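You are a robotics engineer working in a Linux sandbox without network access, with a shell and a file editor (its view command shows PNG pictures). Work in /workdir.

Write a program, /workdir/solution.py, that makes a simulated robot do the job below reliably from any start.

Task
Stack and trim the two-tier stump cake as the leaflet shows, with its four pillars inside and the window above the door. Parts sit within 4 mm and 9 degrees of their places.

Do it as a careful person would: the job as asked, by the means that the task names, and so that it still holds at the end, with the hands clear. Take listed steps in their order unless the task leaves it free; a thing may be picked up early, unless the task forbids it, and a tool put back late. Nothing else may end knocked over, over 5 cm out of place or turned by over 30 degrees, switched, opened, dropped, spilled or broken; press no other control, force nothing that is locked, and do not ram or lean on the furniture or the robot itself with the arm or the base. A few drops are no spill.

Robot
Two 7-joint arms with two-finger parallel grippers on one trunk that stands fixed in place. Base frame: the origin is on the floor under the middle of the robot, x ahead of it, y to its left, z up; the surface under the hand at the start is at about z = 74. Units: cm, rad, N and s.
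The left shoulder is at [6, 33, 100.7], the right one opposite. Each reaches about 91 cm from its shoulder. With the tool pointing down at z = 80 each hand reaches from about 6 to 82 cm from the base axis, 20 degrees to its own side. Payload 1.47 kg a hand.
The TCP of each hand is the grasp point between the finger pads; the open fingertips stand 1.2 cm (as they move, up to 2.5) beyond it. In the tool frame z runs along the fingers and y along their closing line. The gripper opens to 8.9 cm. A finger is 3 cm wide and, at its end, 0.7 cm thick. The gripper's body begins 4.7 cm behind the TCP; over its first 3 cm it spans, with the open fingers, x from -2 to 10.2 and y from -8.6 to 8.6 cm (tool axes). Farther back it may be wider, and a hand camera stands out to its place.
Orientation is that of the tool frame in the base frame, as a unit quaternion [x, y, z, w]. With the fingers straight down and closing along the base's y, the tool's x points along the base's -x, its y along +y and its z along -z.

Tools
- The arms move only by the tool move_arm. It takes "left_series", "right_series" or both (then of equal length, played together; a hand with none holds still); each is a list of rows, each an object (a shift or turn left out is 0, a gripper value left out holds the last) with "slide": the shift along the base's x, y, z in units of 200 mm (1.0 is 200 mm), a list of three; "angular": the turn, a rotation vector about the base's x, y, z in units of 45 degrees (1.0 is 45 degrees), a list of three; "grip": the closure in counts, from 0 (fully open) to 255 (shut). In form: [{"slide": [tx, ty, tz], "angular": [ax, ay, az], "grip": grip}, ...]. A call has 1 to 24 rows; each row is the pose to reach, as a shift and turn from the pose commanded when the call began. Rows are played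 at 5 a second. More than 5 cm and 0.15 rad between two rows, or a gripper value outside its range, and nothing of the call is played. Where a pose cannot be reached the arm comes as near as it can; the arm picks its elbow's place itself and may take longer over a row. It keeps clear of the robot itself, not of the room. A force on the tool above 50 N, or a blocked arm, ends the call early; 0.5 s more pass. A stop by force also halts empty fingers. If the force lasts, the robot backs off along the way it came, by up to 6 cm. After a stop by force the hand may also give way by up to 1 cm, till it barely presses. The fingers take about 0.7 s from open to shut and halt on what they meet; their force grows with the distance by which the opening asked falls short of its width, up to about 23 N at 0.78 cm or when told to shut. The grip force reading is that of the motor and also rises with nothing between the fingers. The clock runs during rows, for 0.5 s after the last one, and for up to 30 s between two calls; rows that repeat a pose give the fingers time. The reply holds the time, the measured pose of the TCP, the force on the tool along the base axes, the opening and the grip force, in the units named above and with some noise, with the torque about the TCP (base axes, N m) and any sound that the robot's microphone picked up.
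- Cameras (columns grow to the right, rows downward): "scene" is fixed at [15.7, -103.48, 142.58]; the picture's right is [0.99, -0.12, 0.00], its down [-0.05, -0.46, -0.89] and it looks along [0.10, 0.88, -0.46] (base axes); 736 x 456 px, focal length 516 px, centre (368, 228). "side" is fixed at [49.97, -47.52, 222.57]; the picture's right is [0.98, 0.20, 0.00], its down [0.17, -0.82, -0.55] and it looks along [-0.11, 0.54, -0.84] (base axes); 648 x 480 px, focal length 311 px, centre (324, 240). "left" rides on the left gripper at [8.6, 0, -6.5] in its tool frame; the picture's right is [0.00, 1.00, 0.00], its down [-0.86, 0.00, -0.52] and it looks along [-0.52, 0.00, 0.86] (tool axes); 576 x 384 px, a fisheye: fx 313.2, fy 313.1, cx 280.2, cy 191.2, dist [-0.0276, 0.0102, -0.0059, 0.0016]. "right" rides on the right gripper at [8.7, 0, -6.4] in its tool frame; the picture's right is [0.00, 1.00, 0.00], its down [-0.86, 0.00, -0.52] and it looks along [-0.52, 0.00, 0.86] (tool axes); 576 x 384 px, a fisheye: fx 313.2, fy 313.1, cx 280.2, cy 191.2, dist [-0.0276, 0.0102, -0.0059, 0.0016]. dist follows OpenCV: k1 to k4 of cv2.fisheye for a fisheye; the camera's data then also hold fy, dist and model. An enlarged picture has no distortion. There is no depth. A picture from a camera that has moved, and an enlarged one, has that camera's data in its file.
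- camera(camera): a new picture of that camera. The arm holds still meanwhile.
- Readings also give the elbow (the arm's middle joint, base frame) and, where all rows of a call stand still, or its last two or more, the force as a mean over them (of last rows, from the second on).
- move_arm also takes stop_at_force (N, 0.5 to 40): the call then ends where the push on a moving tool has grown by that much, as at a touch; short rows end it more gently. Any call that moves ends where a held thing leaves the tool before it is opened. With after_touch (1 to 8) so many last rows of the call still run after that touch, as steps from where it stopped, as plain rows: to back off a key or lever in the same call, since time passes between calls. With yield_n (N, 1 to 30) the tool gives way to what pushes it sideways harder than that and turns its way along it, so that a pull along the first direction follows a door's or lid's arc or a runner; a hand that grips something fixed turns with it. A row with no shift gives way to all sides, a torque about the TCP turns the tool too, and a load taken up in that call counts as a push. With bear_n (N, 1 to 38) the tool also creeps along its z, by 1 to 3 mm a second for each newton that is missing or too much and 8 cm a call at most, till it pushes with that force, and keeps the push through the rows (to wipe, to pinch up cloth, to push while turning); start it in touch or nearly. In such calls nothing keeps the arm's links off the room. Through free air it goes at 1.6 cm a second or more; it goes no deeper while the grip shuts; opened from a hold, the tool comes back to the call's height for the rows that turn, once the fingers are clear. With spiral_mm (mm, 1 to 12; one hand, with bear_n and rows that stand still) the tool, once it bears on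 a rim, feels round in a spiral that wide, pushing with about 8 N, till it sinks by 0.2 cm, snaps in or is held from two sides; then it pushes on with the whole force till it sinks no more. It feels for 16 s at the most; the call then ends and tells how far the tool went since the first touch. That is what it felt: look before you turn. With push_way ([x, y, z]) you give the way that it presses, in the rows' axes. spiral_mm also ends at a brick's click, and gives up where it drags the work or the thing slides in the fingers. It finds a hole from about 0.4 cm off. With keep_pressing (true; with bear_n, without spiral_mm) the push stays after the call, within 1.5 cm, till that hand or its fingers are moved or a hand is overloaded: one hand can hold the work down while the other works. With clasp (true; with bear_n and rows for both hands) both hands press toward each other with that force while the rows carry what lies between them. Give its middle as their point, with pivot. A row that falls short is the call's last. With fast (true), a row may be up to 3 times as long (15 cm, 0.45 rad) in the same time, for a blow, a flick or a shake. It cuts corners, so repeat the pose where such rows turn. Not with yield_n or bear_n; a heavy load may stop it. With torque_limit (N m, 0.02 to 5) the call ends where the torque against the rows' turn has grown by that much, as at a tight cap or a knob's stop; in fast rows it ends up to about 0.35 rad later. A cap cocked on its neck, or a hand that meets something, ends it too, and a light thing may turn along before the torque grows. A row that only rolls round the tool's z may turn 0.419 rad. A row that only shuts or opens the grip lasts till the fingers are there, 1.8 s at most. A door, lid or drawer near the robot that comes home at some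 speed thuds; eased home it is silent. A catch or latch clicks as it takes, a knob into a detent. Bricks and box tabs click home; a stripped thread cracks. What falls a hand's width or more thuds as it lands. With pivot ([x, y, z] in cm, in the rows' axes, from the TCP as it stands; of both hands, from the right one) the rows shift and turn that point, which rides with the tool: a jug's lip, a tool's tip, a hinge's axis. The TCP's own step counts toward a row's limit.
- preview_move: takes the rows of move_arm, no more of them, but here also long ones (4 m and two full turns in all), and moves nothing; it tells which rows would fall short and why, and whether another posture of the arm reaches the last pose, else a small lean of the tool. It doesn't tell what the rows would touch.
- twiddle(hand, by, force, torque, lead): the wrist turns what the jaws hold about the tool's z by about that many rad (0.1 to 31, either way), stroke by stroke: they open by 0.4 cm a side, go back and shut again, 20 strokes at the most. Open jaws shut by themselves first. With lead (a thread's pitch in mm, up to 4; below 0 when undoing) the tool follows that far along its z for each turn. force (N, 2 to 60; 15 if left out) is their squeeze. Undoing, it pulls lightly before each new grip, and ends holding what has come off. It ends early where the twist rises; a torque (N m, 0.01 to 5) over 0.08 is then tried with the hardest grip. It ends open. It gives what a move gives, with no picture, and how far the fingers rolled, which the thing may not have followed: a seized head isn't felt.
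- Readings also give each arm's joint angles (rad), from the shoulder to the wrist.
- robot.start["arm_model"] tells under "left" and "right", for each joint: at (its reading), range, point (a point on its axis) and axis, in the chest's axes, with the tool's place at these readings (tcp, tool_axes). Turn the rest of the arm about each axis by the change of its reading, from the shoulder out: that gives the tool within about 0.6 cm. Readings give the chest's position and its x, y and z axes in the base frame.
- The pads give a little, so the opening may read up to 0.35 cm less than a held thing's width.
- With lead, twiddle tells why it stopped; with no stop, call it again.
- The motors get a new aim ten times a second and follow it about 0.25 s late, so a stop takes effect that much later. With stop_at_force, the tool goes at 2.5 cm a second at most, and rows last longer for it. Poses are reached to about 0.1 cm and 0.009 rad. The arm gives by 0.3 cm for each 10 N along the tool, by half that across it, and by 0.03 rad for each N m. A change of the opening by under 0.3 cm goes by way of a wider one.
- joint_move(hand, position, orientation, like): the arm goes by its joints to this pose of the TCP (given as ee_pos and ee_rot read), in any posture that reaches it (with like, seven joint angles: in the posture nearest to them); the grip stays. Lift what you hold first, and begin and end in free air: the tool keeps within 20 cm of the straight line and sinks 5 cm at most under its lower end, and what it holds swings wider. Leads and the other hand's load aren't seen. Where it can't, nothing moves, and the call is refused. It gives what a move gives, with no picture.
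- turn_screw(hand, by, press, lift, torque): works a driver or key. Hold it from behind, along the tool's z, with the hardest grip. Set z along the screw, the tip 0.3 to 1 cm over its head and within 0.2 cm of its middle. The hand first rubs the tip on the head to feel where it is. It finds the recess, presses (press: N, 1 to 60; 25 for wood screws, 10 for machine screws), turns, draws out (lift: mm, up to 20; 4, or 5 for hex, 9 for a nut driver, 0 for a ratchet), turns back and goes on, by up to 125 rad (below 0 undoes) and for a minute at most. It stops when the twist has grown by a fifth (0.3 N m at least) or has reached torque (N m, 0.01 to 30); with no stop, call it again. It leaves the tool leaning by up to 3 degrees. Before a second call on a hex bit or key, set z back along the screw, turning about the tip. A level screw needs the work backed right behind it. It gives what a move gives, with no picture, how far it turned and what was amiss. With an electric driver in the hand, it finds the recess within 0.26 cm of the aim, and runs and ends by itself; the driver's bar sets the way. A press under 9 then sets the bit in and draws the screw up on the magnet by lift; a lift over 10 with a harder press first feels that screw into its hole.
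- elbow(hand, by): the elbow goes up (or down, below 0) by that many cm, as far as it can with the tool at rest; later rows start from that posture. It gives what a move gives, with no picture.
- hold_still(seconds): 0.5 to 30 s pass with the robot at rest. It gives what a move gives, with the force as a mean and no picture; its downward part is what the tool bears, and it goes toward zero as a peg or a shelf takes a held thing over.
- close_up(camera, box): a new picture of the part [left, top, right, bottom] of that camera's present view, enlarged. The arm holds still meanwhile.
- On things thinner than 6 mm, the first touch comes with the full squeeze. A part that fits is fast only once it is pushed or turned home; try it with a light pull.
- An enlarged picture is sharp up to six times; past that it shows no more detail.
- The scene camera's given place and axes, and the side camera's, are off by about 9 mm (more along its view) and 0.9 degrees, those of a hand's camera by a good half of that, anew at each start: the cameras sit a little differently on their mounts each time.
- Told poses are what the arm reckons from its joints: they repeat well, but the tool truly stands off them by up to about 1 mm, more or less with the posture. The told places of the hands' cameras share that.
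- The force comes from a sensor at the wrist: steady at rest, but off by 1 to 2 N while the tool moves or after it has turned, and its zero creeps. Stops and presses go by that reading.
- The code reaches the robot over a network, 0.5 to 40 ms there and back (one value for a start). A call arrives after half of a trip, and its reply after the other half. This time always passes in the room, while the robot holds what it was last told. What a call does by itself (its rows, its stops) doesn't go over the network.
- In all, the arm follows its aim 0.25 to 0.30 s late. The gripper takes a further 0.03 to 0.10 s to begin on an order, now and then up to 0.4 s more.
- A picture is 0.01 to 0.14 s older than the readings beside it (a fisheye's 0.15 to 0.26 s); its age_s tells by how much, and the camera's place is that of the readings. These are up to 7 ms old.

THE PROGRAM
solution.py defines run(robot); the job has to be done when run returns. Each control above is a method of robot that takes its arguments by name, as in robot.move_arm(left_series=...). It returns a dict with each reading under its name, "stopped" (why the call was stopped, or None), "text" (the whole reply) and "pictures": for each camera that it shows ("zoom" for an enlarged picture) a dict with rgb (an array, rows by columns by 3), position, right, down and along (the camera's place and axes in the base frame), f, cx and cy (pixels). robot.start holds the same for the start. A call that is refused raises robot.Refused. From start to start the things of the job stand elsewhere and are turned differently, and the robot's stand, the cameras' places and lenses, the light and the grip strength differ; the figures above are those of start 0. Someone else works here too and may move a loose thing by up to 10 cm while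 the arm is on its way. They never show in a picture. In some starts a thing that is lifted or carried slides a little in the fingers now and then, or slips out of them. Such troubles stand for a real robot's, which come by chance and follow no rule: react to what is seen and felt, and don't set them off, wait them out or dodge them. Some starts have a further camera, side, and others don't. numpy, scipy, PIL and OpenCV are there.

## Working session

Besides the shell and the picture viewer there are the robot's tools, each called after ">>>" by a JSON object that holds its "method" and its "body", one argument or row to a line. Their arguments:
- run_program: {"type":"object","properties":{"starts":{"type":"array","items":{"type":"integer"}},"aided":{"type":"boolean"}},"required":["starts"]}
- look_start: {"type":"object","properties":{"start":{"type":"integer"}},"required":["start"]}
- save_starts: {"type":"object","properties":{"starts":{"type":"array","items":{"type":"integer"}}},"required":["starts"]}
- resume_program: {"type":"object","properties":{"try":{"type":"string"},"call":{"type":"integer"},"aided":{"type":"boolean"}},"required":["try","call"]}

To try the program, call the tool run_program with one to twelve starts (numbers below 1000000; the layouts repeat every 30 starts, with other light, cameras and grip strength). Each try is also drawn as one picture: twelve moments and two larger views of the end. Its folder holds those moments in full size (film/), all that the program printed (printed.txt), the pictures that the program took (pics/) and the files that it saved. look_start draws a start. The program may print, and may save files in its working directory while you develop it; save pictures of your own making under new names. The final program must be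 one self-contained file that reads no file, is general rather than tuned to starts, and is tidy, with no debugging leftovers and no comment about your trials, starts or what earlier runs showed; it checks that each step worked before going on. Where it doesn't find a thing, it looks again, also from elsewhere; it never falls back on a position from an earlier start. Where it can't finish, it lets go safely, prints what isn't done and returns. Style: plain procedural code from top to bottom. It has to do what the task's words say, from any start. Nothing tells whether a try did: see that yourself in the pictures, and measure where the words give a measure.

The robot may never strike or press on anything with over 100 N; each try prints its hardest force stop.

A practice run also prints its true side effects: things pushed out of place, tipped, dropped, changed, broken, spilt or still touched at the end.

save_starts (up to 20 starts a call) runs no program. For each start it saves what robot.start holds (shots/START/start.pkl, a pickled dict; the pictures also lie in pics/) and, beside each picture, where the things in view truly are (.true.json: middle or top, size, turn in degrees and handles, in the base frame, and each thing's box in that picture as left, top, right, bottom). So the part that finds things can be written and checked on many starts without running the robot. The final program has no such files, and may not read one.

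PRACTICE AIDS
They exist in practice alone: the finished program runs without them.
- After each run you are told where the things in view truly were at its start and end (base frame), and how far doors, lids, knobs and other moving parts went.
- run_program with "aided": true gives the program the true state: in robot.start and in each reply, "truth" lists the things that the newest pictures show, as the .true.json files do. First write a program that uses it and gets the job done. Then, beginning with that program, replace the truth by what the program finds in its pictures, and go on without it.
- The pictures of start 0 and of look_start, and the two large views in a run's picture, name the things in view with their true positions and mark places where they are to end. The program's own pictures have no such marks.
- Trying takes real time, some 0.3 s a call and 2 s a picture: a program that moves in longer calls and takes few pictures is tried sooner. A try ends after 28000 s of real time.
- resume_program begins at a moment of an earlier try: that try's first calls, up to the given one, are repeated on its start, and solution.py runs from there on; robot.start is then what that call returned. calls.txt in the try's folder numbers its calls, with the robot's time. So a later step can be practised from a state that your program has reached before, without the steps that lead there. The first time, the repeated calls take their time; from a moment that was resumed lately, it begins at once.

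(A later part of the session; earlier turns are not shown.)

```bash
cd /workdir/dev && cat src/e_task.py
```

```text
# ---------------------------------------------------------------- choosing grips

# For each part: the way it goes in (its own axes), how deep, and the sideways offsets tried if it won't.
ROUND_TRIES = [(0, 0), (0.2, 0), (-0.2, 0), (0, 0.2), (0, -0.2), (0.4, 0), (-0.4, 0)]
SLOT_TRIES = [(0, 0), (0.09, 0), (-0.09, 0), (0.18, 0), (-0.18, 0), (0.27, 0)]
WAYS = {
    "pillar": ((0, 0, -1), 9.0, ROUND_TRIES),
    "tier": ((0, 0, -1), 1.0, ROUND_TRIES),
    "door": ((0, 1, 0), 2.8, SLOT_TRIES),
    "fungus": ((0, 1, 0), 2.8, SLOT_TRIES),
    "toadstool": ((0, 0, -1), 2.13, ROUND_TRIES),
    "candle": ((0, 0, -1), 2.0, ROUND_TRIES),
}
HOVER = 7.0
SQUEEZE = 0.65  # The fingers are told to shut only this much beyond a part's width: cake crushes.
SOFT = 0.96  # Cake and marzipan then give to about this share of their width.


def grips_of(kind):
    """The ways to hold a part, as tool poses in its frame. Grips of a family differ only by a spin."""
    grips = []

    def add(tips, width, cost, spins=(0,), slack=1.2, lead=0.0, carry_only=False):
        family, pressed = len(grips), width if kind in RACK_PLACES else SOFT * width
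        grips.extend(dict(tool=turn(z=spin) @ tips @ shift(z=-fingertip(pressed)), width=width, pressed=pressed,
                          opening=min(FULL_OPEN, width + slack), cost=cost, lead=lead, family=family,
                          carry_only=carry_only) for spin in spins)

    around = range(0, 360, 15)
    if kind in ("pillar", "candle"):
        radius, top = (0.9, 9.15) if kind == "pillar" else (0.45, 6.2)
        for pitch in (0, 12, -12):
            add(shift(z=top - 1.6) @ aim(0, pitch), 2 * radius, abs(pitch) / 8, around)
        for pitch in (45, 60):
            bite = (radius - 0.12) / (math.sin(math.radians(pitch)) + math.cos(math.radians(pitch)))
            add(shift(z=top - 1.2) @ aim(0, pitch) @ shift(1.55 - bite, 0, bite), 2 * radius, 5 + pitch / 30, around)
    elif kind == "tier":
        for heading in around:
            if abs(abs((heading + 90) % 360 - 180) - 79) > 35:
                add(shift(z=2.8) @ aim(heading) @ shift(1.9), 8.85, 0, lead=2.0)
    elif kind == "toadstool":
        for pitch, slack in itertools.product((38, 50, 28, 62, 73), (1.2, 0.7)):
            add(shift(z=2.67) @ aim(0, pitch) @ shift(0.4, 0, 0.75), 3.2, abs(pitch - 42) / 15 + 1.2 - slack, around, slack)
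        for pitch in (55, 73, 90, -55, -73, -90):
            add(shift(z=0.4) @ aim(0, pitch) @ shift(0, 0, 0.3), 1.7, 1.5, (0, 180), 0.8, carry_only=True)
            add(shift(z=2.67) @ aim(0, pitch) @ shift(0, 0, 0.7), 3.2, 1, (0, 180), carry_only=True)
    elif kind == "fungus":
        for lift, slack in itertools.product((0, 0.2, 0.4), (1.2, 0.7)):
            extra = 4 * lift + 1.2 - slack
            for pitch, y, cost in ((4, -1.7, 0), (0, -1.7, 0.2), (11, -1.55, 0.8), (-8, -1.9, 0.8)):
                z = -0.42 + lift + 1.55 * math.sin(math.radians(abs(pitch)))
                add(shift(0, y, z) @ aim(90, pitch), 4.76, cost + extra, slack=slack)
            for heading, pitch in itertools.product((90, 270, 60, 120, 240, 300), (0, 20, -20)):
                add(shift(0, -1.27, -0.42 + lift) @ aim(heading, pitch) @ shift(-0.9 * np.sign(pitch), 0, -abs(pitch) / 85),
                    4.76 if heading % 90 == 0 else 4.5, 0.5 + extra + abs(pitch) / 20, slack=slack, carry_only=True)
        for heading in (90, 270):
            add(shift(0, 1.8, -0.35) @ aim(heading), 1.58, 1.5, slack=1.0, carry_only=True)
    else:
        for pitch, slack in itertools.product((15, 10, 22, 30), (1.4, 0.8)):
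            corner = shift(0, -0.08, -1.8 + 2.7 * math.tan(math.radians(pitch)))
            add(corner @ aim(90, pitch) @ shift(1.55), 3.58, abs(pitch - 15) / 10 + 1.4 - slack, slack=slack)
        for heading, pitch in itertools.product((90, 270), range(-100, 101, 20)):
            add(shift(0, -0.46, 0.2) @ aim(heading, pitch) @ shift(z=0.9), 3.58, 1, slack=1.4, carry_only=True)
        for heading in (0, 180):
            add(shift(0, -0.46, 1.0) @ aim(heading), 0.93, 1.5, carry_only=True)
    return grips


def stop_short(thing, part_pose, tool):
    """How far short of its place a part must be let go, so that the fingers stay off the cake."""
    if thing["kind"] != "pillar":
        return 0.0
    points = apply(tool, hand_skin(1.8))
    points = points[norm(points[:, :2] - things_of("cake")[0]["pose"][:2, 3], axis=1) < 10.5]
    return max(0.0, part_pose[2, 3] + 9.35 - points[:, 2].min(initial=np.inf))


def grip_costs(thing, pose, grips, hands, placing):
    """For each hand, how awkward each grip is with the part at a pose; infinite if it can't be made."""
    way, depth, _ = WAYS[thing["kind"]]
    way = pose[:3, :3] @ way
    unsure = [other for other in state["things"] if other["kind"] == "board" or other.get("rough")]
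    firm = obstacles(thing, *unsure)
    table = [body for body in firm if body[1]["colour"] == "table"]
    firm = [body for body in firm if body[1]["colour"] != "table"]
    soft = [body for other in unsure if other is not thing and other["pose"] is not None
            for body in placed(other["shape"], other["pose"])]
    costs, ends = np.full(len(grips), np.inf), []
    for k, grip in enumerate(grips):
        tool = pose @ grip["tool"]
        if placing:
            tool = shift(*-way * stop_short(thing, pose, tool)) @ tool
        stations = [tool @ shift(grip["lead"], 0, -back) for back in (0, HOVER / 2, HOVER)]
        stations += [shift(*-way * (depth + 1.5)) @ pose @ grip["tool"] if placing else shift(z=6) @ tool]
        ends += [tool, stations[2], stations[3]]
        lean = 180 - tilt_of(tool)
        if lean > 75 or (placing and grip["carry_only"]):
            continue
        opened = hand_skin(grip["opening"])
        points = np.vstack([apply(tool, hand_skin(grip["pressed"])), apply(tool, opened)])
        if clearance(points, table, enough=1) < 0.03:
            continue
        points = np.vstack([points] + [apply(station, opened) for station in stations])
        gap = clearance(points, firm, enough=1.2)
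        if gap > 0.1:
            soft_gap = clearance(points, soft, enough=0.5)
            costs[k] = (2 * (1.2 - gap) + 4 * (0.5 - max(soft_gap, 0)) + 6 * (soft_gap < 0) + lean / 45
                        + (0 if placing else grip["cost"] + 2 * thing["misses"].count(grip["family"])))
    result, good = {hand: costs.copy() for hand in hands}, np.flatnonzero(costs < np.inf)
    for hand in hands if len(good) else ():
        joints, awkward = postures(hand, [ends[3 * k + n] for k in good for n in range(3)])
        for k, three, cost in zip(good, joints.reshape(-1, 3, 7), awkward.reshape(-1, 3).max(1)):
            smooth = abs(three - three[0]).max() < 0.7
            result[hand][k] += cost if cost < np.inf and smooth and arm_clearance(hand, three, firm + table) > 0.7 else np.inf
    return result


def best_pair(grips, first, second):
    """The cheapest (cost, hand, grip, other grip) of one family that serves at two poses."""
    best = (np.inf, None, None, None)
    families = np.array([grip["family"] for grip in grips])
    for hand, family in itertools.product(first, np.unique(families)):
        members = np.flatnonzero(families == family)
        i, j = (members[costs[hand][members].argmin()] for costs in (first, second))
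        cost = first[hand][i] + second[hand][j] + 0.4 * (hand != state["busy"])
        if cost < best[0]:
            best = (cost, hand, grips[i], grips[j])
    return best


def free_spots(thing):
    """Resting poses for a part on free, easily reached bits of the table."""
    bodies = [body for body in obstacles(thing) if body[1]["colour"] != "table"]
    grid = table_grid()[::15, ::15].reshape(-1, 3)
    spots = [spot for spot in grid + (0, 0, state["table"] + 0.5) if spot[0] > grid[0, 0] + 8 and abs(spot[1]) < 50]
    spots = [(clearance(spot[None], bodies, enough=11) - 0.1 * norm(abs(spot[:2]) - (48, 25)), spot) for spot in spots]
    rest = RESTING[thing["kind"]][1][0]
    corners = corners_of(thing["shape"], rest)
    rest = shift(*-corners.mean(0)[:2], -0.5 - corners[:, 2].min()) @ rest
    chosen = []
    for room, spot in sorted(spots, key=lambda entry: -entry[0]):
        if room > 3 and len(chosen) < 2 and all(norm(spot - other) > 15 for other in chosen):
            chosen.append(spot)
    return [shift(*spot) @ turn(z=yaw) @ rest for spot in chosen for yaw in range(0, 360, 45)]


def plan_for(thing, goal):
    """The hand and grip to take a part with, where to take it, and whether that is its place."""
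    grips = grips_of(thing["kind"])
    taking, placing = grip_costs(thing, thing["pose"], grips, HANDS, False), grip_costs(thing, goal, grips, HANDS, True)
    cost, hand, grip, other = best_pair(grips, taking, placing)
    best = (cost, hand, grip, other, goal, True)
    if cost > 7 and thing["kind"] in ("door", "fungus", "toadstool"):
        for spot in free_spots(thing):
            resting = grip_costs(thing, spot, grips, HANDS, False)
            cost, hand, grip, other = best_pair(grips, taking, resting)
            cost += 0.3 * best_pair(grips, resting, placing)[0] + 2
            if cost < best[0]:
                best = (cost, hand, grip, other, spot, False)
    cost, hand, grip, other, target, final = best
    if cost == np.inf:
        return None
    return dict(hand=hand, grip=grip, final=final, cost=cost, target=target @ other["tool"] @ inv(grip["tool"]))


# ---------------------------------------------------------------- taking and placing

def neighbours(thing):
    """What may hide a thing in a picture."""
    loads = [body for other in state["things"] if other["held"] and other is not thing
             for body in placed(other["shape"], tool_of(other["held"][0]) @ other["held"][1])]
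    return loads + obstacles(thing, *things_of("room", "board"))


def upright_axes(thing, pose):
    """The base's axes at the middle of a part."""
    return shift(*apply(pose, thing["shape"][0]["middle"]))


def locate(thing):
    """Makes sure of a part's pose, looking for it anew if need be. False if it can't be found."""
    kind = thing["kind"]
    for again in range(3):
        if again:
            take_stock()
        if thing["base"] and thing["base"]["pose"][2, 3] > 0:
            return True
        if kind == "tier" and thing["pose"] is not None and measure_tier(thing):
            return True
        while kind != "tier" and not thing["base"] and thing["pose"] is not None:
            if inspect(thing, apply(thing["pose"], thing["shape"][0]["middle"])):
                thing["rough"] = False
                return True
            thing["pose"] = state["places"][kind].pop(0) if state["places"][kind] else None
    return False


def measure_tier(tier):
    pics = []
    for _ in range(2):
        pic = view(HANDS, corners_of(tier["shape"], tier["pose"]), pics, skip=[tier])
        if not pic:
            return False
        pics.append(pic)
    x, y, z = apply(tier["pose"], (0, 0, TIER_HEIGHT))
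    pose, _ = find_tier("tier", pics, grid_of((x - 5, x + 5), (y - 5, y + 5)), z + np.arange(-1.5, 1.6, 0.75))
    pose, support = fit(pics, tier["shape"], pose, (1, 1, 1, 8, 8, 8), neighbours(tier), reach=1.0)
    if support > 0.55:
        tier["pose"] = pose
    return support > 0.55


def holds(hand, grip):
    return state["readings"][hand + "_grip_force"] > 4 and abs(opening_of(hand) - grip["pressed"]) < 0.6


def let_go(hand, thing, grip):
    """Opens the fingers a little and draws the hand back."""
    tool = tool_of(hand)
    if thing["held"]:
        thing["pose"], thing["held"] = tool @ thing["held"][1], None
    set_opening(hand, grip["opening"])
    if grip["lead"]:
        slide(hand, tool @ shift(grip["lead"]), step=0.7)
    slide(hand, tool @ shift(grip["lead"], 0, -HOVER), step=1.5, settle=2)


def grasp(thing, hand, grip):
    """Measures a part once more from just above and grips it."""
    state["busy"] = hand
    if not travel(hand, thing["pose"] @ grip["tool"] @ shift(grip["lead"], 0, -HOVER)):
        return False
    set_opening(hand, grip["opening"])
    pic = zoom(hand, corners_of(thing["shape"], thing["pose"], 1.0))
    sigma = (0.4, 0.4, 0.02, 1.5, 1.5, 0.1) if thing["base"] else (0.3, 0.3, 0.03, 0.5, 0.5, 2)
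    starts = [(x, y, 0, 0, 0, 0) for x, y in ((0.8, 0), (-0.8, 0), (0, 0.8), (0, -0.8))]
    pose, support = best_fit([pic], thing["shape"], thing["pose"], sigma, neighbours(thing),
                             upright_axes(thing, thing["pose"]), starts)
    if support < 0.55:
        return False
    thing["pose"], before = pose, pose @ grip["tool"] @ shift(grip["lead"])
    free = slide(hand, before @ shift(z=-4.5), step=1.5) and slide(hand, before @ shift(z=-0.8), step=0.4, guard=4)
    if free and not slide(hand, before, step=0.1, guard=3):
        free = (inv(before) @ tool_of(hand))[2, 3] > -0.3
        slide(hand, tool_of(hand) @ shift(z=-0.1))
    if free and grip["lead"]:
        slide(hand, tool_of(hand) @ shift(-grip["lead"]), step=0.15, guard=2.5)
        free = (inv(before) @ tool_of(hand))[0, 3] < 0.7 - grip["lead"]
    if free:
        set_opening(hand, grip["width"] - SQUEEZE)
        if state["readings"][hand + "_grip_force"] < 8:
            set_opening(hand, max(0.0, grip["width"] - SQUEEZE - 0.32))
    if not free or not holds(hand, grip):
        let_go(hand, thing, grip)
        return False
    thing["held"], thing["from"], thing["base"] = (hand, inv(tool_of(hand)) @ pose), (pose, thing["base"]), None
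    return True


def lift(hand):
    slide(hand, shift(z=3) @ tool_of(hand), step=0.6)
    slide(hand, shift(z=3) @ tool_of(hand), step=1.5)


def measure_held(thing, grip):
    """Measures how a part sits in the fingers, where it may have slid. False if it isn't seen there."""
    hand, held = thing["held"]
    share = 1 if thing["kind"] in RACK_PLACES else np.clip(opening_of(hand) / grip["width"], 0.85, 1)
    shape = [moved(piece, inv(held) @ np.diag([1, share, 1, 1]) @ held) for piece in thing["shape"]]
    tool, others = tool_of(hand), neighbours(thing)
    pic, axes = zoom(hand, corners_of(shape, tool @ held, 0.8)), tool @ shift(z=fingertip(grip["pressed"]) - 0.8)
    pose, support = fit([pic], shape, tool @ held, (0.04, 0.1, 0.04, 0.4, 0.4, 1), others, 0.3, axes)
    slid = norm((inv(axes) @ pose @ inv(tool @ held) @ axes)[[0, 2], 3]) > 0.15
    if slid or support < 0.8:
        starts = [(0, 0, 0.6, 0, 0, 0), (0, 0, 0, 0, 10, 0), (0, 0, 0, 0, -10, 0), (0.6, 0, 0, 0, 0, 0), (-0.6, 0, 0, 0, 0, 0)]
        loose = best_fit([pic], shape, tool @ held, (0.2, 0.1, 0.4, 1, 5, 3), others, axes, starts)
        if loose[1] > support + (0 if slid else 0.08):
            pose, support = loose
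    if support > 0.5:
        thing["held"] = hand, inv(tool) @ pose
    return support > 0.5


def measure_base(base, hand, like):
    """Looks at the holes of the tier that a part goes onto, and corrects the cake's pose."""
    cake = things_of("cake")[0]
    for again in range(3):
        if again:
            pose = find_cake([snap(hand)] if again == 1 else survey())
            if pose is not None:
                move_thing(cake, pose)
        covered = base is cake and things_of("tier")[0]["done"]
        points = corners_of(base["shape"][-2:], base["pose"], 1.0) if covered else hole_places(base)
        pic = view([hand], points, skip=[base], like=like)
        if pic:
            pose, support = fit([pic], base["shape"], base["pose"], (0.5, 0.5, 0.03, 0.05, 0.05, 1), neighbours(base))
            if support > 0.55:
                move_thing(cake, pose @ inv(base["pose"]) @ cake["pose"])
                return True
    return False


def short_by(thing, goal):
    """How far a held part still is from its place, along the way it goes in."""
    hand, held = thing["held"]
    return (goal - tool_of(hand) @ held)[:3, 3] @ goal[:3, :3] @ WAYS[thing["kind"]][0]


def feel_in(thing, grip, goal, depth):
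    """Pokes gently around a hole or slot till the held part's tip is in. Returns the tool's pose for home."""
    hand, held = thing["held"]
    way, _, tries = WAYS[thing["kind"]]
    way, home = goal[:3, :3] @ way, goal @ inv(held)
    unsure = np.array([0.0, 0, 1]) if abs(way[2]) < 0.5 else np.cross(home[:3, 1], way)
    unsure /= norm(unsure)
    for a, b in tries:
        line = shift(*(a * unsure + b * np.cross(way, unsure))) @ home
        slide(hand, shift(*-way * (depth + 0.45)) @ line, step=0.4)
        if slide(hand, shift(*-way * (depth - 0.6)) @ line, step=0.08, guard=2.5) or short_by(thing, goal) < depth - 0.45:
            return line
        if not holds(hand, grip):
            break
        slide(hand, shift(*-way * 0.5) @ tool_of(hand), step=0.3)
    return None


def push_home(thing, grip, goal, line, end):
    """Pushes a part on till it is end cm short of its place, easing it sideways where it binds."""
    hand, way = thing["held"][0], goal[:3, :3] @ WAYS[thing["kind"]][0]
    across = np.cross(line[:3, 1], way) / norm(np.cross(line[:3, 1], way))
    for ease in (0, 0.08, -0.08, 0.16, -0.16):
        eased = shift(*ease * across) @ line
        if ease:
            slide(hand, shift(*-way * (short_by(thing, goal) + 0.2)) @ eased)
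        went = short_by(thing, goal) < end + 0.9 or slide(hand, shift(*-way * (end + 0.8)) @ eased, step=0.25, guard=4)
        if went and slide(hand, shift(*-way * end) @ eased, step=0.08, guard=3) or short_by(thing, goal) < max(end, 0) + 0.25:
            break
    return holds(hand, grip) and short_by(thing, goal) < max(end, 0) + 0.5


def insert(thing, plan, base):
    """Carries a held part to the cake, measures both, and puts it in. False if it is still out."""
    hand, grip = plan["hand"], plan["grip"]
    way, depth, _ = WAYS[thing["kind"]]
    seat = inv(base["pose"]) @ plan["target"]
    for _ in range(3):
        if not holds(hand, grip) or not measure_base(base, hand, base["pose"] @ seat @ grip["tool"]):
            return False
        goal = base["pose"] @ seat
        before = shift(z=0.6) @ goal @ shift(*-np.array(way) * (depth + 1.2))
        if holds(hand, grip) and travel(hand, before @ inv(thing["held"][1])) and holds(hand, grip) and measure_held(thing, grip):
            slide(hand, before @ inv(thing["held"][1]), step=1.0)
            line = feel_in(thing, grip, goal, depth)
            if line is not None and push_home(thing, grip, goal, line, stop_short(thing, goal, line) or -0.4):
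                return True
            slide(hand, tool_of(hand) @ thing["held"][1] @ shift(*-np.array(way) * (depth + 1.2 - short_by(thing, goal)))
                  @ inv(thing["held"][1]), step=0.5)
    return False


def set_down(thing, grip, pose, rack=None):
    """Lowers a held part till it rests at about a pose, on the table or in the rack, and lets go."""
    hand = thing["held"][0]
    if travel(hand, shift(z=4) @ pose @ inv(thing["held"][1])) and holds(hand, grip):
        measure_held(thing, grip)
        rest = feel_in(thing, grip, pose, RACK_TOP - RACK_FLOOR) if rack else pose @ inv(thing["held"][1])
        if rest is not None and slide(hand, shift(z=0.6) @ rest, step=0.4, guard=3):
            slide(hand, shift(z=-0.3) @ rest, step=0.08, guard=2.5)
            thing["base"] = rack
    let_go(hand, thing, grip)


def sits(thing, hand, goal):
    """Checks in pictures whether a part that was let go sits at its place: "home", "partly" or None."""
    points, axes, way = corners_of(thing["shape"], goal, 0.8), upright_axes(thing, goal), np.array(WAYS[thing["kind"]][0])
    sigma = (0.1, 0.1, 0.3, 0.3, 0.3, 0.1) if thing["kind"] == "pillar" else (0.3, 0.3, 0.15, 4, 4, 4)
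    starts = [np.r_[goal[:3, :3] @ way * -out, 0, 0, 0] for out in (0.7, 1.4)]
    pics, verdict = [zoom(hand, points)], None
    while True:
        pose, support = best_fit(pics, thing["shape"], goal, sigma, neighbours(thing), axes, starts)
        error = inv(goal) @ pose
        off = apply(error, thing["shape"][0]["middle"]) - thing["shape"][0]["middle"]
        turned = norm(turn_of(error)) if thing["kind"] in ("door", "fungus", "tier") else tilt_of(error)
        if support > 0.45:
            thing["pose"] = pose
            if norm(off) < (0.25 if len(pics) == 1 else 0.35) and turned < 8:
                return "home"
            verdict = "partly" if norm(np.cross(off, way)) < 0.5 and turned < 15 else None
        pic = view([hand], points, pics, skip=[thing]) if len(pics) == 1 else None
        if not pic:
            return verdict
        pics.append(pic)


def settle(thing, plan, goal):
    """Lets go of a part that has been put in, and pushes it on if it stands out. True if it is home."""
    hand, grip = plan["hand"], plan["grip"]
    for _ in range(3):
        let_go(hand, thing, grip)
        verdict = sits(thing, hand, goal)
        if verdict != "partly" or thing["kind"] in ("tier", "pillar") or not grasp(thing, hand, grip):
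            return verdict == "home"
        way = goal[:3, :3] @ WAYS[thing["kind"]][0]
        push_home(thing, grip, goal, shift(*way * short_by(thing, goal)) @ tool_of(hand), -0.4)
    let_go(hand, thing, grip)
    return sits(thing, hand, goal) == "home"


def fit_part(kind, base, seat):
    """Puts one part of a kind at its seat on the large or the small tier, trying again as needed."""
    for _ in range(8):
        thing = min((thing for thing in things_of(kind) if not thing["done"]),
                    key=lambda thing: (len(thing["misses"]), thing["pose"] is None))
        if not locate(thing):
            return False
        plan = plan_for(thing, base["pose"] @ seat)
        if plan is None:
            thing["misses"].append(None)
            continue
        hand, grip, spin = plan["hand"], plan["grip"], inv(base["pose"] @ seat) @ plan["target"]
        if not grasp(thing, hand, grip):
            thing["misses"].append(grip["family"])
            if thing["base"]:
                thing["base"] = thing["base"] if len(thing["misses"]) < 2 else None
                take_stock()
            continue
        lift(hand)
        if not plan["final"]:
            set_down(thing, grip, plan["target"])
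        elif insert(thing, plan, base):
            if settle(thing, plan, base["pose"] @ seat @ spin):
                thing["done"], thing["base"] = True, base
                return True
        elif holds(hand, grip):
            thing["misses"].append(grip["family"])
            set_down(thing, grip, *thing["from"])
        else:
            thing["held"] = None
            take_stock()
    return False


def prepare(robot):
    """Finds the cake, calibrates both hand cameras on it and surveys the table."""
    start = robot.start
    state.clear()
    state.update({"robot": robot, "readings": dict(start), "table": 74.0, "things": [], "surveys": 0, "places": {},
                  "busy": None, "arm": {hand: read_arm(start, hand) for hand in HANDS},
                  "offset": {hand: np.zeros(3) for hand in HANDS}, "mount": {hand: np.eye(4) for hand in HANDS}})
    state["first"] = {hand: read_picture(hand, start["pictures"][hand], tool_of(hand), opening_of(hand)) for hand in HANDS}
    state["table tint"] = {hand: table_tint(pic) for hand, pic in state["first"].items()}
    cake = add_thing("cake", find_cake([state["first"]["right"]]))
    if cake["pose"] is None:
        return False
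    room = add_thing("room", find_leaflet(list(state["first"].values()), cake))
    for hand in HANDS:
        pose = calibrate(hand, cake)
        if pose is None:
            return False
        if hand == HANDS[0]:
            cake["pose"] = pose
            state["table"] = room["pose"][2, 3] = pose[2, 3] - CAKE_HEIGHT
        else:
            state["offset"][hand] = (cake["pose"][:3, 3] - pose[:3, 3]).clip(-0.4, 0.4)
    rack = add_thing("rack", shift(z=-100))
    for kind, places in RACK_PLACES.items():
        for x, y in places:
            add_thing(kind, rack["pose"] @ shift(x, y, RACK_FLOOR), base=rack)
    for kind in ("tier", "ring", "door") + ("fungus",) * 3 + ("toadstool",) * 2:
        add_thing(kind)
    take_stock()
    return True


def run(robot):
    if not prepare(robot):
        print("Nothing is done: the large tier could not be found and measured.")
        return
    cake, tier = things_of("cake")[0], things_of("tier")[0]
    steps = [("pillar", cake, shift(x, y, -9.0)) for x, y in PILLAR_HOLES]
    steps += [("tier", cake, TIER_SEAT), ("door", cake, DOOR_SLOT)]
    steps += [("fungus", cake, slot) for slot in FUNGUS_SLOTS]
    steps += [("toadstool", cake, shift(x, y)) for x, y in TOADSTOOL_HOLES]
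    steps += [("candle", tier, shift(x, y, TIER_HEIGHT - WAYS["candle"][1])) for x, y in CANDLE_HOLES]
    while steps and fit_part(*steps[0]):
        steps.pop(0)
    for hand in HANDS:
        park(hand)
    print("Not done: " + ", ".join(kind for kind, _, _ in steps) if steps else "The cake is stacked and trimmed.")
```

```bash
cd /workdir/dev && cat wrap.py build.sh resume.sh lg.sh ed.py show.py x5.py; ls; ls ../runs
```

```text
# ================================================================ DEV ONLY
import pickle as _pk, time as _tm, os as _os, traceback as _tb, functools as _ft, sys as _sys
_L=dict(n=0,calls=[],lines=[],depth=0,t0=_tm.time(),truth={},ims=0,treal=0.0)
_OUT=_os.environ.get('DEVOUT','.')
def _log(*a):
    _L['lines'].append('%4d %5.0f '%(_L['n'],state.get('readings',{}).get('time_s',0))+' '*_L['depth']+' '.join(str(x) for x in a))
def _r(v,n=2): return np.round(np.asarray(v,float),n).tolist()
def _ps(T): return None if T is None else '%s h%.1f t%.1f'%(_r(T[:3,3]),math.degrees(math.atan2(T[1,0],T[0,0])),tilt_of(T))
def _six(D): return _r(D[:3,3])+_r(turn_of(D),1)
_call0=call
def call(control,**kw):
    t=_tm.time(); _L['n']+=1
    try: r=_call0(control,**kw)
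    except Exception as e:
        _L['calls'].append((control,kw,('refused',str(e)))); _log('REFUSED',control,str(e)[:200]); raise
    _L['treal']+=_tm.time()-t
    _L['calls'].append((control,kw,{k:(v if k!='pictures' else {a:{c:d for c,d in b.items() if c!='rgb'} for a,b in v.items()}) for k,v in r.items()}))
    if r['stopped']:
        h='left' if 'left_series' in kw or kw.get('hand')=='left' else 'right'
        _log('stop',str(r['stopped'])[:90] if 'changed by as much' not in r['stopped'] else 'touch',kw.get('stop_at_force'),_r(tool_of(h)[:3,3]),'F',r.get(h+'_wrist_force'))
    for l in r['text'].split('\n'):
        if 'sound' in l.lower() or 'thud' in l or 'heard' in l: _log('SOUND',l[:150])
    return r
_L['fits']=[]; _L['pics']=[]
def _slim(p): return {k:v for k,v in p.items() if k!='rgb' and isinstance(k,str) and k not in COLOURS}
def _kind(shape): return next((k for k,v in SHAPES.items() if v is shape),shape)
_rp0=read_picture
def read_picture(*a):
    p=_rp0(*a); p['n']=_L['n']; _L['pics'].append(_slim(p)); return p
_fit0=fit
def fit(pics,shape,pose,sigma,others=(),reach=0.6,axes=None):
    P,q=_fit0(pics,shape,pose,sigma,others,reach,axes)
    who=_sys._getframe(1).f_code.co_name
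    if who=='best_fit': who=_sys._getframe(2).f_code.co_name+'+'
    if who!='recognise' and not any(f['n']==_L['n'] and f['who']==who for f in _L['fits'][-1:]):
        _L['fits'].append(dict(n=_L['n'],who=who,pics=[_slim(p) for p in pics],kind=_kind(shape),pose=pose,sigma=sigma,others=list(others),reach=reach,axes=axes,out=P,q=q,tint=state['table tint']))
    if who not in('recognise',):
        A=pose if axes is None else axes
        _log('fit',who,_six(inv(A)@P@inv(pose)@A),'sup %.2f'%q)
        _save(pics[-1],shape,P,others,who)
    return P,q
def _save(pic,shape,P,others,who):
    im=np.ascontiguousarray(pic['rgb'][...,::-1].clip(0,255).astype(np.uint8))
    e=find_edges(pic,shape,P,list(others),0.12)
    if e:
        w=apply(P,e['points'])
        for u,r,k in zip(project(pic,w),misfit(e,w),e['worth']):
            cv2.circle(im,tuple(np.round(u*4).astype(int)),6 if pic['dist'] is None else 2,(0,255,0) if abs(r)<.07 and k>.12 else (255,0,255),-1,cv2.LINE_AA,2)
    cv2.imwrite(_OUT+'/f%04d_%s.jpg'%(_L['n'],who),im,[1,85])
def _trace(name,show=None,pre=None):
    f=globals()[name]
    def g(*a,**k):
        if pre: _log(name,pre(*a,**k))
        _L['depth']+=1
        try: r=f(*a,**k)
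        finally: _L['depth']-=1
        s=show(r,*a,**k) if show else r
        if s is not None: _log(name,'->',s)
        return r
    globals()[name]=g
def _rec(r,thing,pics,mid):
    _save(pics[-1],thing['shape'],r[0],[],'rec%d'%_L['ims']); _L['ims']+=1
    return '%s %s %.2f n%d'%(thing['kind'],_ps(r[0]),r[1],len(pics))
_trace('recognise',_rec)
_trace('calibrate',lambda r,h,c:'%s %s mount %s'%(h,_ps(r),_six(state['mount'][h])))
_trace('find_tier',lambda r,k,p,*a,**kw:'%s %s %.2f'%(k,_ps(r[0]),r[1]) if _L['depth']!=1 or state['surveys'] else None)
_trace('find_rack',lambda r,*a:str(_ps(r)))
_trace('find_leaflet',lambda r,*a:_ps(r))
_trace('find_ring',lambda r,*a:str(_ps(r)))
_trace('find_boards',lambda r,*a:[(_ps(p),_r(s[0]['corners'][-1,:2]*2,1)) for p,s in r])
_trace('free_move',lambda r,h,g:None if r else 'FAILED %s to %s from %s'%(h,_ps(g),_ps(tool_of(h))))
_trace('go_to_best',lambda r,*a:None if r else 'FAILED')
_trace('plan_for',lambda r,t,g:'NONE' if r is None else '%s fam%d c%.1f final %s w%.1f pick %s put %s'%(r['hand'],r['grip']['family'],r['cost'],r['final'],r['grip']['opening'],_ps(t['pose']@r['grip']['tool']),_ps(r['target']@r['grip']['tool'])))
_MID={'door':('door',(0,0,-.1)),'fungus':('fungus',(0,-.125,.15)),'toadstool':('toadstool',(0,0,.92)),'pillar':('pillar',(0,0,4.575)),'tier':('small',(0,0,2.65)),'candle':('candle',(0,0,3.75)),'cake':('large',(0,0,-5.1))}
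def _err(kind,P):
    T=next((c[2]['truth'] for c in _L['calls'][::-1] if c[0] in('camera','close_up') and 'truth' in c[2]),None)
    if T is None or P is None: return ''
    T=[t for t in (T['things'] if isinstance(T,dict) else T) if _MID[kind][0] in t['name'] and 'board' not in t['name']]
    if not T: return 'unseen'
    c=apply(P,_MID[kind][1]); t=min(T,key=lambda t:norm(c-t['centre']))
    return 'ERR %s yaw %.0f/%.0f tilt %.0f/%.0f'%(_r(c-t['centre']),math.degrees(math.atan2(P[1,0],P[0,0])),t['yaw'],tilt_of(P),t['tilt'])
_trace('grasp',lambda r,t,h,g:'%s open %.2f gf %.1f at %s %s'%(r,opening_of(h),state['readings'][h+'_grip_force'],_ps(t['pose']),_err(t['kind'],t['pose'])))
_trace('measure_held',lambda r,t,g:'%s %s'%(r,_err(t['kind'],tool_of(t['held'][0])@t['held'][1])))
_trace('measure_base',lambda r,b,*a:'%s %s'%(r,_err(b['kind'],b['pose'])))
_trace('sits',lambda r,t,h,g:'%s %s %s'%(r if r=='home' else 'FALSE '+str(r),_six(inv(g)@t['pose']),_err(t['kind'],t['pose'])))
_trace('feel_in',lambda r,t,g,goal,d:'FAILED' if r is None else 'in at %s'%_six(inv(goal)@tool_of(t['held'][0])@t['held'][1]))
_trace('push_home',lambda r,t,g,goal,*a:'%s end %s'%(r,_six(inv(goal)@tool_of(t['held'][0])@t['held'][1])))
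for _n in('inspect','locate','insert','measure_tier'): _trace(_n,lambda r,*a,**k:None if r else 'FALSE')
_trace('take_stock',lambda r:None,lambda:'')
_trace('set_down',lambda r,*a:None,lambda t,g,p,*a:_ps(p))
_trace('fit_part',lambda r,*a:None if r else 'FAILED',lambda k,b,s:'=== '+k)
_L.update(step=0,skip=0,resume=None)
_fp0=fit_part
def fit_part(*a):
    _L['step']+=1
    if _L['step']<=_L['skip']: return True
    _pk.dump((_L['step'],_L['n'],dict({k:v for k,v in state.items() if k not in('robot','survey','readings')},readings={k:v for k,v in state['readings'].items() if k!='pictures'},first={h:dict(_slim(p),rgb=p['rgb'].astype(np.uint8)) for h,p in state['first'].items()})),open(_OUT+'/state_%04d.pkl'%_L['n'],'wb'))
    return _fp0(*a)
_prep0=prepare
def prepare(robot):
    if not _L['resume']: return _prep0(robot)
    step,_L['n0'],s=_pk.load(open(_L['resume'],'rb')); _L['skip']=step-1
    state.update(s); state['robot']=robot; state['readings'].update(robot.start)
    for t in state['things']:
        if t['kind'] in SHAPES: t['shape']=SHAPES[t['kind']]
    return True
_run0=run
def run(robot):
    try: _run0(robot)
    except BaseException: _log(_tb.format_exc()); print(_tb.format_exc()[-700:])
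    open(_OUT+'/log.txt','w').write('\n'.join(_L['lines'])+'\n')
    _pk.dump((_L['calls'],robot.start),open(_OUT+'/calls.pkl','wb'))
    _pk.dump(_L['fits'],open(_OUT+'/fits.pkl','wb'))
    _pk.dump(dict(pics=[_slim(p) for p in _L['pics']],tint=state['table tint'],mount=state['mount'],offset=state['offset'],table=state['table']),open(_OUT+'/pics.pkl','wb'))
    bad=[l[11:].strip()[:60] for l in _L['lines'] if any(w in l for w in('FAIL','FALSE','REFUSED','NONE','False','SOUND'))]
    print('calls',_L['n'],'sim %.0f real %.0f robot %.0f'%(state['readings']['time_s'],_tm.time()-_L['t0'],_L['treal']),'flags',len(bad),bad[:4])
#!/bin/bash
cd /workdir/dev
if [ "$1" = final ]; then cat src/*.py > ../solution.py; else cat src/*.py wrap.py $1 > ../solution.py; fi
python3 -m py_compile ../solution.py && wc -l ../solution.py
#!/bin/bash
# resume.sh STATEFILE [extra.py]
cd /workdir/dev
cat src/*.py wrap.py > ../solution.py; echo "_L['resume']='$(realpath $1)'" >> ../solution.py; [ -n "$2" ] && cat $2 >> ../solution.py
python3 -m py_compile ../solution.py && wc -l ../solution.py
#!/bin/bash
# lg.sh RUN FROM TO
awk -v a=$2 -v b=${3:-99999} '$1>=a && $1<=b' /workdir/runs/$1*/log.txt | grep -v "fit measure_base\|fit sits\|fit grasp\|fit measure_held\|find_tier\|fit calibrate\|fit find_rack\|find_boards" | sed 's/  */ /g; s/; the commanded pose is now the None//' | cut -c1-170
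def edit(f,*pairs):
    f='/workdir/dev/'+f; s=open(f).read()
    for a,b in pairs:
        assert s.count(a)==1,(f,s.count(a),a)
        s=s.replace(a,b)
    open(f,'w').write(s)
def swap(f,start,end,new):
    f='/workdir/dev/'+f; s=open(f).read(); a=s.index(start); b=s.index(end,a+1) if end else len(s)
    open(f,'w').write(s[:a]+new+s[b:])
import pickle,sys,glob
run=glob.glob('/workdir/runs/%s*'%sys.argv[1])[0]; h=sys.argv[2]; a,b=int(sys.argv[3]),int(sys.argv[4])
calls,start=pickle.load(open(run+'/calls.pkl','rb'))
for k in range(a-1,min(b,len(calls))):
    c,kw,r=calls[k]
    if isinstance(r,tuple) or h+'_opening' not in r: continue
    print(k+1,c[:6],r['time_s'],r[h+'_ee_pos'],'op',r[h+'_opening'],'gf',r[h+'_grip_force'],'F',r[h+'_wrist_force'],'T',r[h+'_ft_torque'],(r['stopped'] or '')[:30])
def _show(tag,h):
    r=state['readings']; print(tag,r['time_s'],r[h+'_ee_pos'],'op',r[h+'_opening'],'gf',r[h+'_grip_force'],'F',r[h+'_wrist_force'],r[h+'_ft_torque'])
def _run0(robot):
    prepare(robot)
    cake,tier=things_of('cake')[0],things_of('tier')[0]
    locate(tier); plan=plan_for(tier,cake['pose']@TIER_SEAT); h,grip=plan['hand'],plan['grip']
    C=tier['pose']@grip['tool']@shift(-2.4)   # centred, tips at 2.8
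    travel(h,C@shift(3.2,0,-7))
    slide(h,C@shift(3.2,0,-3.0),step=0.5,guard=4); _show('in',h)
    for k in range(1,8):
        slide(h,C@shift(3.2-k*0.4,0,-3+k*4/7),step=0.2,guard=8,settle=1); _show('diag %d'%k,h)
    zoom(h,corners_of(tier['shape'],tier['pose'],0.5))
    t0=tool_of(h)
    set_opening(h,8.2); _show('close',h)
    call('hold_still',seconds=2); _show('  ',h)
    tier['held']=(h,inv(tool_of(h))@tier['pose'])
    lift(h); _show('lifted',h)
    measure_held(tier,grip)
    print(travel(h,shift(50,-18,114)@inv(shift(*tool_of(h)[:3,3]))@tool_of(h))); _show('up',h)
    measure_held(tier,grip)
    T=tool_of(h)@tier['held'][1]; print('tier',_ps(T))
    for hd,pitch in((-90,90),(-60,80),(-110,85)):
        P=viewpoint(T[:3,3],25,hd,pitch,off=25)
        ok=free_move('left',P); print(ok,_ps(P))
        if ok:
            zoom('left',corners_of(tier['shape'],T,0.5)); zoom('left',apply(T,lathe([(3.5,-1),(3.5,0)])))
    call('hold_still',seconds=20); _show('end',h)
    measure_held(tier,grip)
build.sh
cal1l.npy
cal1r.npy
dl.py
ed.py
kin.py
lg.sh
mont.py
old
olib.py
refine.py
replay.py
resume.sh
show.py
src
t1.py
t2.py
t3.py
t4.py
t5.py
t6.py
t7.py
t8.py
t9.py
truth.py
wrap.py
x1.py
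x2.py
x3.py
x4.py
x5.py
xlib.py
002_start0
003_start0
004_start1
005_start1
006_start1
007_start1
008_start1
009_start1
009_start2
009_start4
010_start4
011_start4
012_start1
012_start2
012_start4
012_start5
013_start4
014_start5
```

View /workdir/start0/pics/000_scene.png

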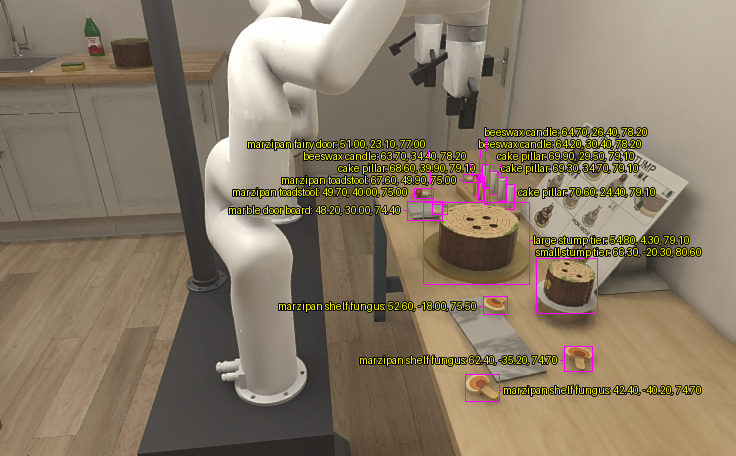

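```bash
cd /workdir/dev && ls ../runs/012_start5 | head -50; ls ../runs/012_start5/film; ./lg.sh 012_start5 0 330 | head -150
```

```text
calls.pkl
calls.txt
f0004_calibrate.jpg
f0007_calibrate.jpg
f0010_calibrate.jpg
f0013_calibrate.jpg
f0016_calibrate.jpg
f0019_calibrate.jpg
f0024_calibrate.jpg
f0027_calibrate.jpg
f0030_calibrate.jpg
f0033_calibrate.jpg
f0036_calibrate.jpg
f0039_calibrate.jpg
f0059_find_rack.jpg
f0059_rec0.jpg
f0059_rec1.jpg
f0059_rec2.jpg
f0059_rec3.jpg
f0059_rec4.jpg
f0059_rec5.jpg
f0065_grasp+.jpg
f0075_measure_base.jpg
f0077_measure_held.jpg
f0086_sits+.jpg
f0090_grasp+.jpg
f0100_measure_base.jpg
f0102_measure_held.jpg
f0111_sits+.jpg
f0115_grasp+.jpg
f0125_measure_base.jpg
f0127_measure_held.jpg
f0136_sits+.jpg
f0140_grasp+.jpg
f0149_measure_base.jpg
f0151_measure_held+.jpg
f0151_measure_held.jpg
f0163_sits+.jpg
f0171_measure_tier.jpg
f0175_grasp+.jpg
f0203_find_rack.jpg
f0203_rec10.jpg
f0203_rec11.jpg
f0203_rec6.jpg
f0203_rec7.jpg
f0203_rec8.jpg
f0203_rec9.jpg
f0211_measure_tier.jpg
f0215_grasp+.jpg
f0226_measure_base.jpg
00_0s.png
01_39s.png
02_89s.png
03_129s.png
04_182s.png
05_255s.png
06_324s.png
07_447s.png
08_611s.png
09_753s.png
10_882s.png
11_984s.png
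 0 0 find_leaflet -> [70.7, 0.5, 74.0] h0.0 t0.0
 19 23 calibrate -> right [52.41, 10.92, 84.2] h-91.9 t0.0 mount [0.97, 0.44, 0.25, 0.5, -0.2, 0.0]
 39 49 calibrate -> left [52.41, 11.03, 84.18] h-92.0 t0.0 mount [-0.09, 0.6, -0.45, -0.4, 0.1, 0.2]
 39 49 take_stock 
 59 72 find_ring -> [60.8, -17.8, 74.0] h0.0 t0.0
 59 72 find_rack -> [60.45, 38.06, 74.0] h-95.7 t0.0
 59 72 find_leaflet -> [69.91, 13.92, 74.0] h0.0 t0.0
 59 72 recognise -> door [38.02, 42.6, 76.13] h36.1 t41.4 0.48 n3
 59 72 recognise -> fungus [35.46, -6.96, 75.08] h101.2 t17.6 0.42 n4
 59 72 recognise -> fungus [34.61, -21.51, 75.1] h-178.8 t12.8 0.25 n5
 59 72 recognise -> fungus [61.73, -30.06, 74.61] h-77.6 t0.3 0.60 n3
 59 72 recognise -> toadstool [44.72, 37.0, 75.78] h73.8 t74.6 0.47 n3
 59 72 recognise -> toadstool [48.47, 55.99, 74.77] h45.6 t72.4 0.39 n2
 59 72 fit_part === pillar
 59 72 plan_for -> left fam0 c2.1 final True w3.0 pick [64.01, 45.54, 84.55] h39.3 t180.0 put [56.69, 12.89, 85.25] h13.1 t180.0
 69 104 grasp -> True open 1.79 gf 13.7 at [63.87, 45.53, 74.5] h-95.7 t0.2 ERR [0.07, -0.15, -0.02] yaw -96/-96 tilt 0/0
 75 111 measure_base -> True ERR [-0.05, -0.16, -0.01] yaw -92/-92 tilt 0/0
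 77 113 measure_held -> True ERR [0.02, -0.14, -0.01] yaw -122/-122 tilt 1/0
 80 118 feel_in -> in at [0.08, -0.03, 8.49, 0.1, -0.3, -0.3]
 83 126 push_home -> True end [-0.05, 0.01, 1.89, -0.1, 0.1, -0.3]
 86 129 sits -> home [-0.05, -0.11, 0.12, 0.1, -0.0, 0.0] ERR [0.06, -0.1, 0.09] yaw -122/-128 tilt 0/0
 86 129 fit_part === pillar
 86 129 plan_for -> left fam0 c1.7 final True w3.0 pick [63.49, 40.37, 84.55] h39.3 t180.0 put [56.58, 8.69, 85.24] h58.0 t180.0
 94 142 grasp -> True open 1.79 gf 16.2 at [63.34, 40.34, 74.5] h-95.7 t0.3 ERR [0.04, -0.14, -0.02] yaw -96/-96 tilt 0/0
 100 148 measure_base -> True ERR [-0.03, -0.11, -0.01] yaw -92/-92 tilt 0/0
 102 150 measure_held -> True ERR [0.04, -0.15, 0.02] yaw -77/-77 tilt 0/1
 105 155 feel_in -> in at [0.02, 0.05, 8.4, 0.3, -0.1, 0.0]
 108 164 push_home -> True end [-0.08, -0.01, 1.96, -0.1, 0.5, 0.0]
 111 167 sits -> home [-0.05, 0.04, 0.01, -0.0, -0.1, -0.0] ERR [0.03, -0.1, -0.03] yaw -77/-77 tilt 0/0
 111 167 fit_part === pillar
 111 167 plan_for -> left fam0 c1.7 final True w3.0 pick [62.98, 35.19, 84.55] h39.3 t180.0 put [52.55, 13.09, 85.23] h43.0 t180.0
 119 181 grasp -> True open 1.79 gf 14.0 at [62.84, 35.18, 74.5] h-95.7 t0.2 ERR [0.04, -0.11, -0.02] yaw -96/-96 tilt 0/0
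 125 189 measure_base -> True ERR [-0.07, -0.22, -0.01] yaw -92/-92 tilt 0/0
 127 191 measure_held -> True ERR [-0.01, -0.15, 0.01] yaw -92/-92 tilt 0/0
 130 197 feel_in -> in at [0.02, -0.09, 8.41, -0.1, -0.2, -0.0]
 133 205 push_home -> True end [-0.05, 0.05, 1.82, 0.2, 0.3, -0.0]
 136 208 sits -> home [-0.05, 0.02, 0.04, -0.0, -0.1, 0.0] ERR [0.02, -0.17, -0.0] yaw -92/-91 tilt 0/0
 136 208 fit_part === pillar
 136 208 plan_for -> left fam0 c1.7 final True w3.0 pick [62.47, 30.02, 84.55] h24.3 t180.0 put [52.36, 8.78, 85.23] h58.1 t180.0
 144 221 grasp -> True open 1.72 gf 13.3 at [62.33, 30.01, 74.5] h-95.7 t0.2 ERR [0.04, -0.17, -0.02] yaw -96/-96 tilt 0/0
 149 227 measure_base -> True ERR [-0.04, -0.16, -0.01] yaw -92/-92 tilt 0/0
 151 229 measure_held -> True ERR [0.04, -0.12, 0.05] yaw -62/-49 tilt 1/1
 154 234 feel_in -> in at [-0.09, 0.04, 8.36, -0.0, 0.0, 0.0]
 157 241 stop touch 3 [52.5, 9.05, 87.8] F [0.3, 1.0, -0.7]
 160 246 push_home -> True end [-0.03, 0.09, 1.8, 0.2, 0.0, -0.0]
 163 249 sits -> home [-0.02, 0.01, 0.05, -0.0, -0.0, 0.0] ERR [-0.02, -0.13, 0.02] yaw -62/-59 tilt 0/0
 163 249 fit_part === tier
 171 262 fit measure_tier [-0.08, 0.13, 0.01, 0.1, 0.2, -1.2] sup 0.86
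 171 262 plan_for -> right fam1 c0.4 final True w8.9 pick [58.96, -17.06, 82.16] h158.8 t179.8 put [52.74, 11.42, 88.5] h163.0 t180.0
 180 280 grasp -> True open 8.48 gf 8.4 at [60.65, -17.7, 78.05] h-96.1 t0.6 ERR [-0.13, -0.11, 0.1] yaw -96/-96 tilt 1/0
 181 282 stop stopped in row 5 (right hand): the held thing left the tool [58.92, -17.04, 85.32] F [-1.5, 0.5, -0.5]
 182 283 insert -> FALSE
 182 283 take_stock 
 203 310 find_rack -> [60.44, 38.09, 74.0] h-95.8 t0.0
 203 310 recognise -> door [37.96, 42.58, 76.11] h36.5 t40.9 0.65 n2
 203 310 recognise -> fungus [35.57, -6.92, 75.25] h100.1 t19.4 0.32 n5
 203 310 recognise -> fungus [34.57, -21.49, 75.04] h-179.9 t14.6 0.24 n5
 203 310 recognise -> fungus [61.7, -30.05, 74.56] h-77.7 t0.4 0.65 n2
 203 310 recognise -> toadstool [44.72, 36.98, 75.59] h74.8 t73.5 0.52 n2
 203 310 recognise -> toadstool [48.54, 56.07, 74.86] h41.8 t74.9 0.43 n3
 211 334 fit measure_tier [0.04, 0.28, -0.09, 0.8, -0.6, 1.3] sup 0.77
 211 334 plan_for -> right fam1 c0.0 final True w8.9 pick [59.49, -17.47, 82.03] h156.3 t179.0 put [52.74, 11.42, 88.5] h163.0 t180.0
 221 354 grasp -> True open 8.37 gf 13.0 at [61.17, -18.17, 77.93] h-99.2 t0.8 ERR [-0.15, -0.14, -0.02] yaw -99/-99 tilt 1/0
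 226 360 measure_base -> True ERR [-0.13, -0.14, 0.0] yaw -92/-92 tilt 0/0
 229 363 measure_held -> True ERR [-0.18, -0.02, 0.17] yaw -92/-92 tilt 1/1
 232 368 feel_in -> in at [-0.01, -0.0, 0.46, 0.1, -0.0, -0.1]
 233 370 stop touch 3 [52.69, 11.56, 88.58] F [-0.3, 0.3, -2.3]
 233 370 push_home -> True end [-0.06, -0.01, 0.18, 0.2, 0.1, -0.1]
 237 375 sits -> home [0.01, -0.01, 0.08, -0.1, -0.1, 1.3] ERR [-0.03, -0.12, 0.08] yaw -91/-90 tilt 0/0
 237 375 fit_part === door
 245 384 recognise -> door [37.92, 42.43, 75.95] h37.2 t42.9 0.93 n2
 245 384 plan_for -> left fam2 c4.6 final True w5.0 pick [38.49, 41.68, 77.92] h-52.8 t147.1 put [41.05, 11.33, 78.74] h178.1 t170.0
 253 398 grasp -> True open 3.41 gf 11.0 at [37.9, 42.41, 75.97] h37.0 t43.3 ERR [0.04, -0.15, -0.0] yaw 37/37 tilt 43/43
 258 404 measure_base -> True ERR [-0.12, -0.19, 0.01] yaw -92/-92 tilt 0/0
 262 408 measure_held -> True ERR [-0.11, -0.17, 0.1] yaw -92/-92 tilt 4/4
 265 412 stop touch 2.5 [37.2, 11.52, 79.32] F [0.1, 0.0, 0.5]
 268 416 stop touch 2.5 [37.72, 11.49, 79.42] F [-0.5, -0.2, 0.2]
 271 419 stop touch 2.5 [37.6, 11.5, 79.2] F [-0.7, 0.3, -0.4]
 274 424 stop touch 2.5 [37.8, 11.42, 79.5] F [-0.9, -0.5, -0.2]
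 277 428 stop touch 2.5 [37.61, 11.49, 79.14] F [-0.6, 0.0, 0.0]
 280 432 stop touch 2.5 [37.81, 11.38, 79.59] F [-0.5, -0.1, -0.4]
 281 433 feel_in -> FAILED
 286 437 measure_base -> True ERR [-0.13, -0.17, 0.01] yaw -92/-92 tilt 0/0
 289 440 measure_held -> True ERR [-0.03, -0.17, 0.16] yaw -92/-91 tilt 17/19
 292 444 stop touch 2.5 [36.79, 11.57, 78.71] F [-0.3, 0.1, 1.0]
 295 447 stop touch 2.5 [36.54, 11.59, 78.64] F [-1.3, 0.2, -0.6]
 298 450 stop touch 2.5 [36.52, 11.55, 78.48] F [-1.4, 0.1, 0.1]
 301 455 feel_in -> in at [-0.01, -2.19, 0.21, 0.1, 0.2, 0.1]
 303 460 stop touch 3 [40.09, 11.47, 78.79] F [-1.0, 0.1, -0.8]
 303 460 push_home -> True end [-0.01, 0.03, 0.15, 0.0, -0.2, -0.2]
 310 467 sits -> home [-0.01, 0.05, 0.02, -2.3, -0.2, -0.0] ERR [-0.08, -0.23, 0.08] yaw -92/-92 tilt 2/0
 310 467 fit_part === fungus
 318 480 recognise -> fungus [61.65, -30.02, 74.52] h-77.9 t0.9 0.83 n2
 318 480 plan_for -> right fam0 c3.4 final True w6.0 pick [59.85, -30.39, 76.54] h-167.9 t176.8 put [47.8, 0.69, 80.15] h-114.1 t176.0
 326 496 grasp -> True open 4.52 gf 8.1 at [61.68, -29.99, 74.53] h-77.8 t0.8 ERR [-0.04, -0.11, -0.02] yaw -78/-78 tilt 1/0
```

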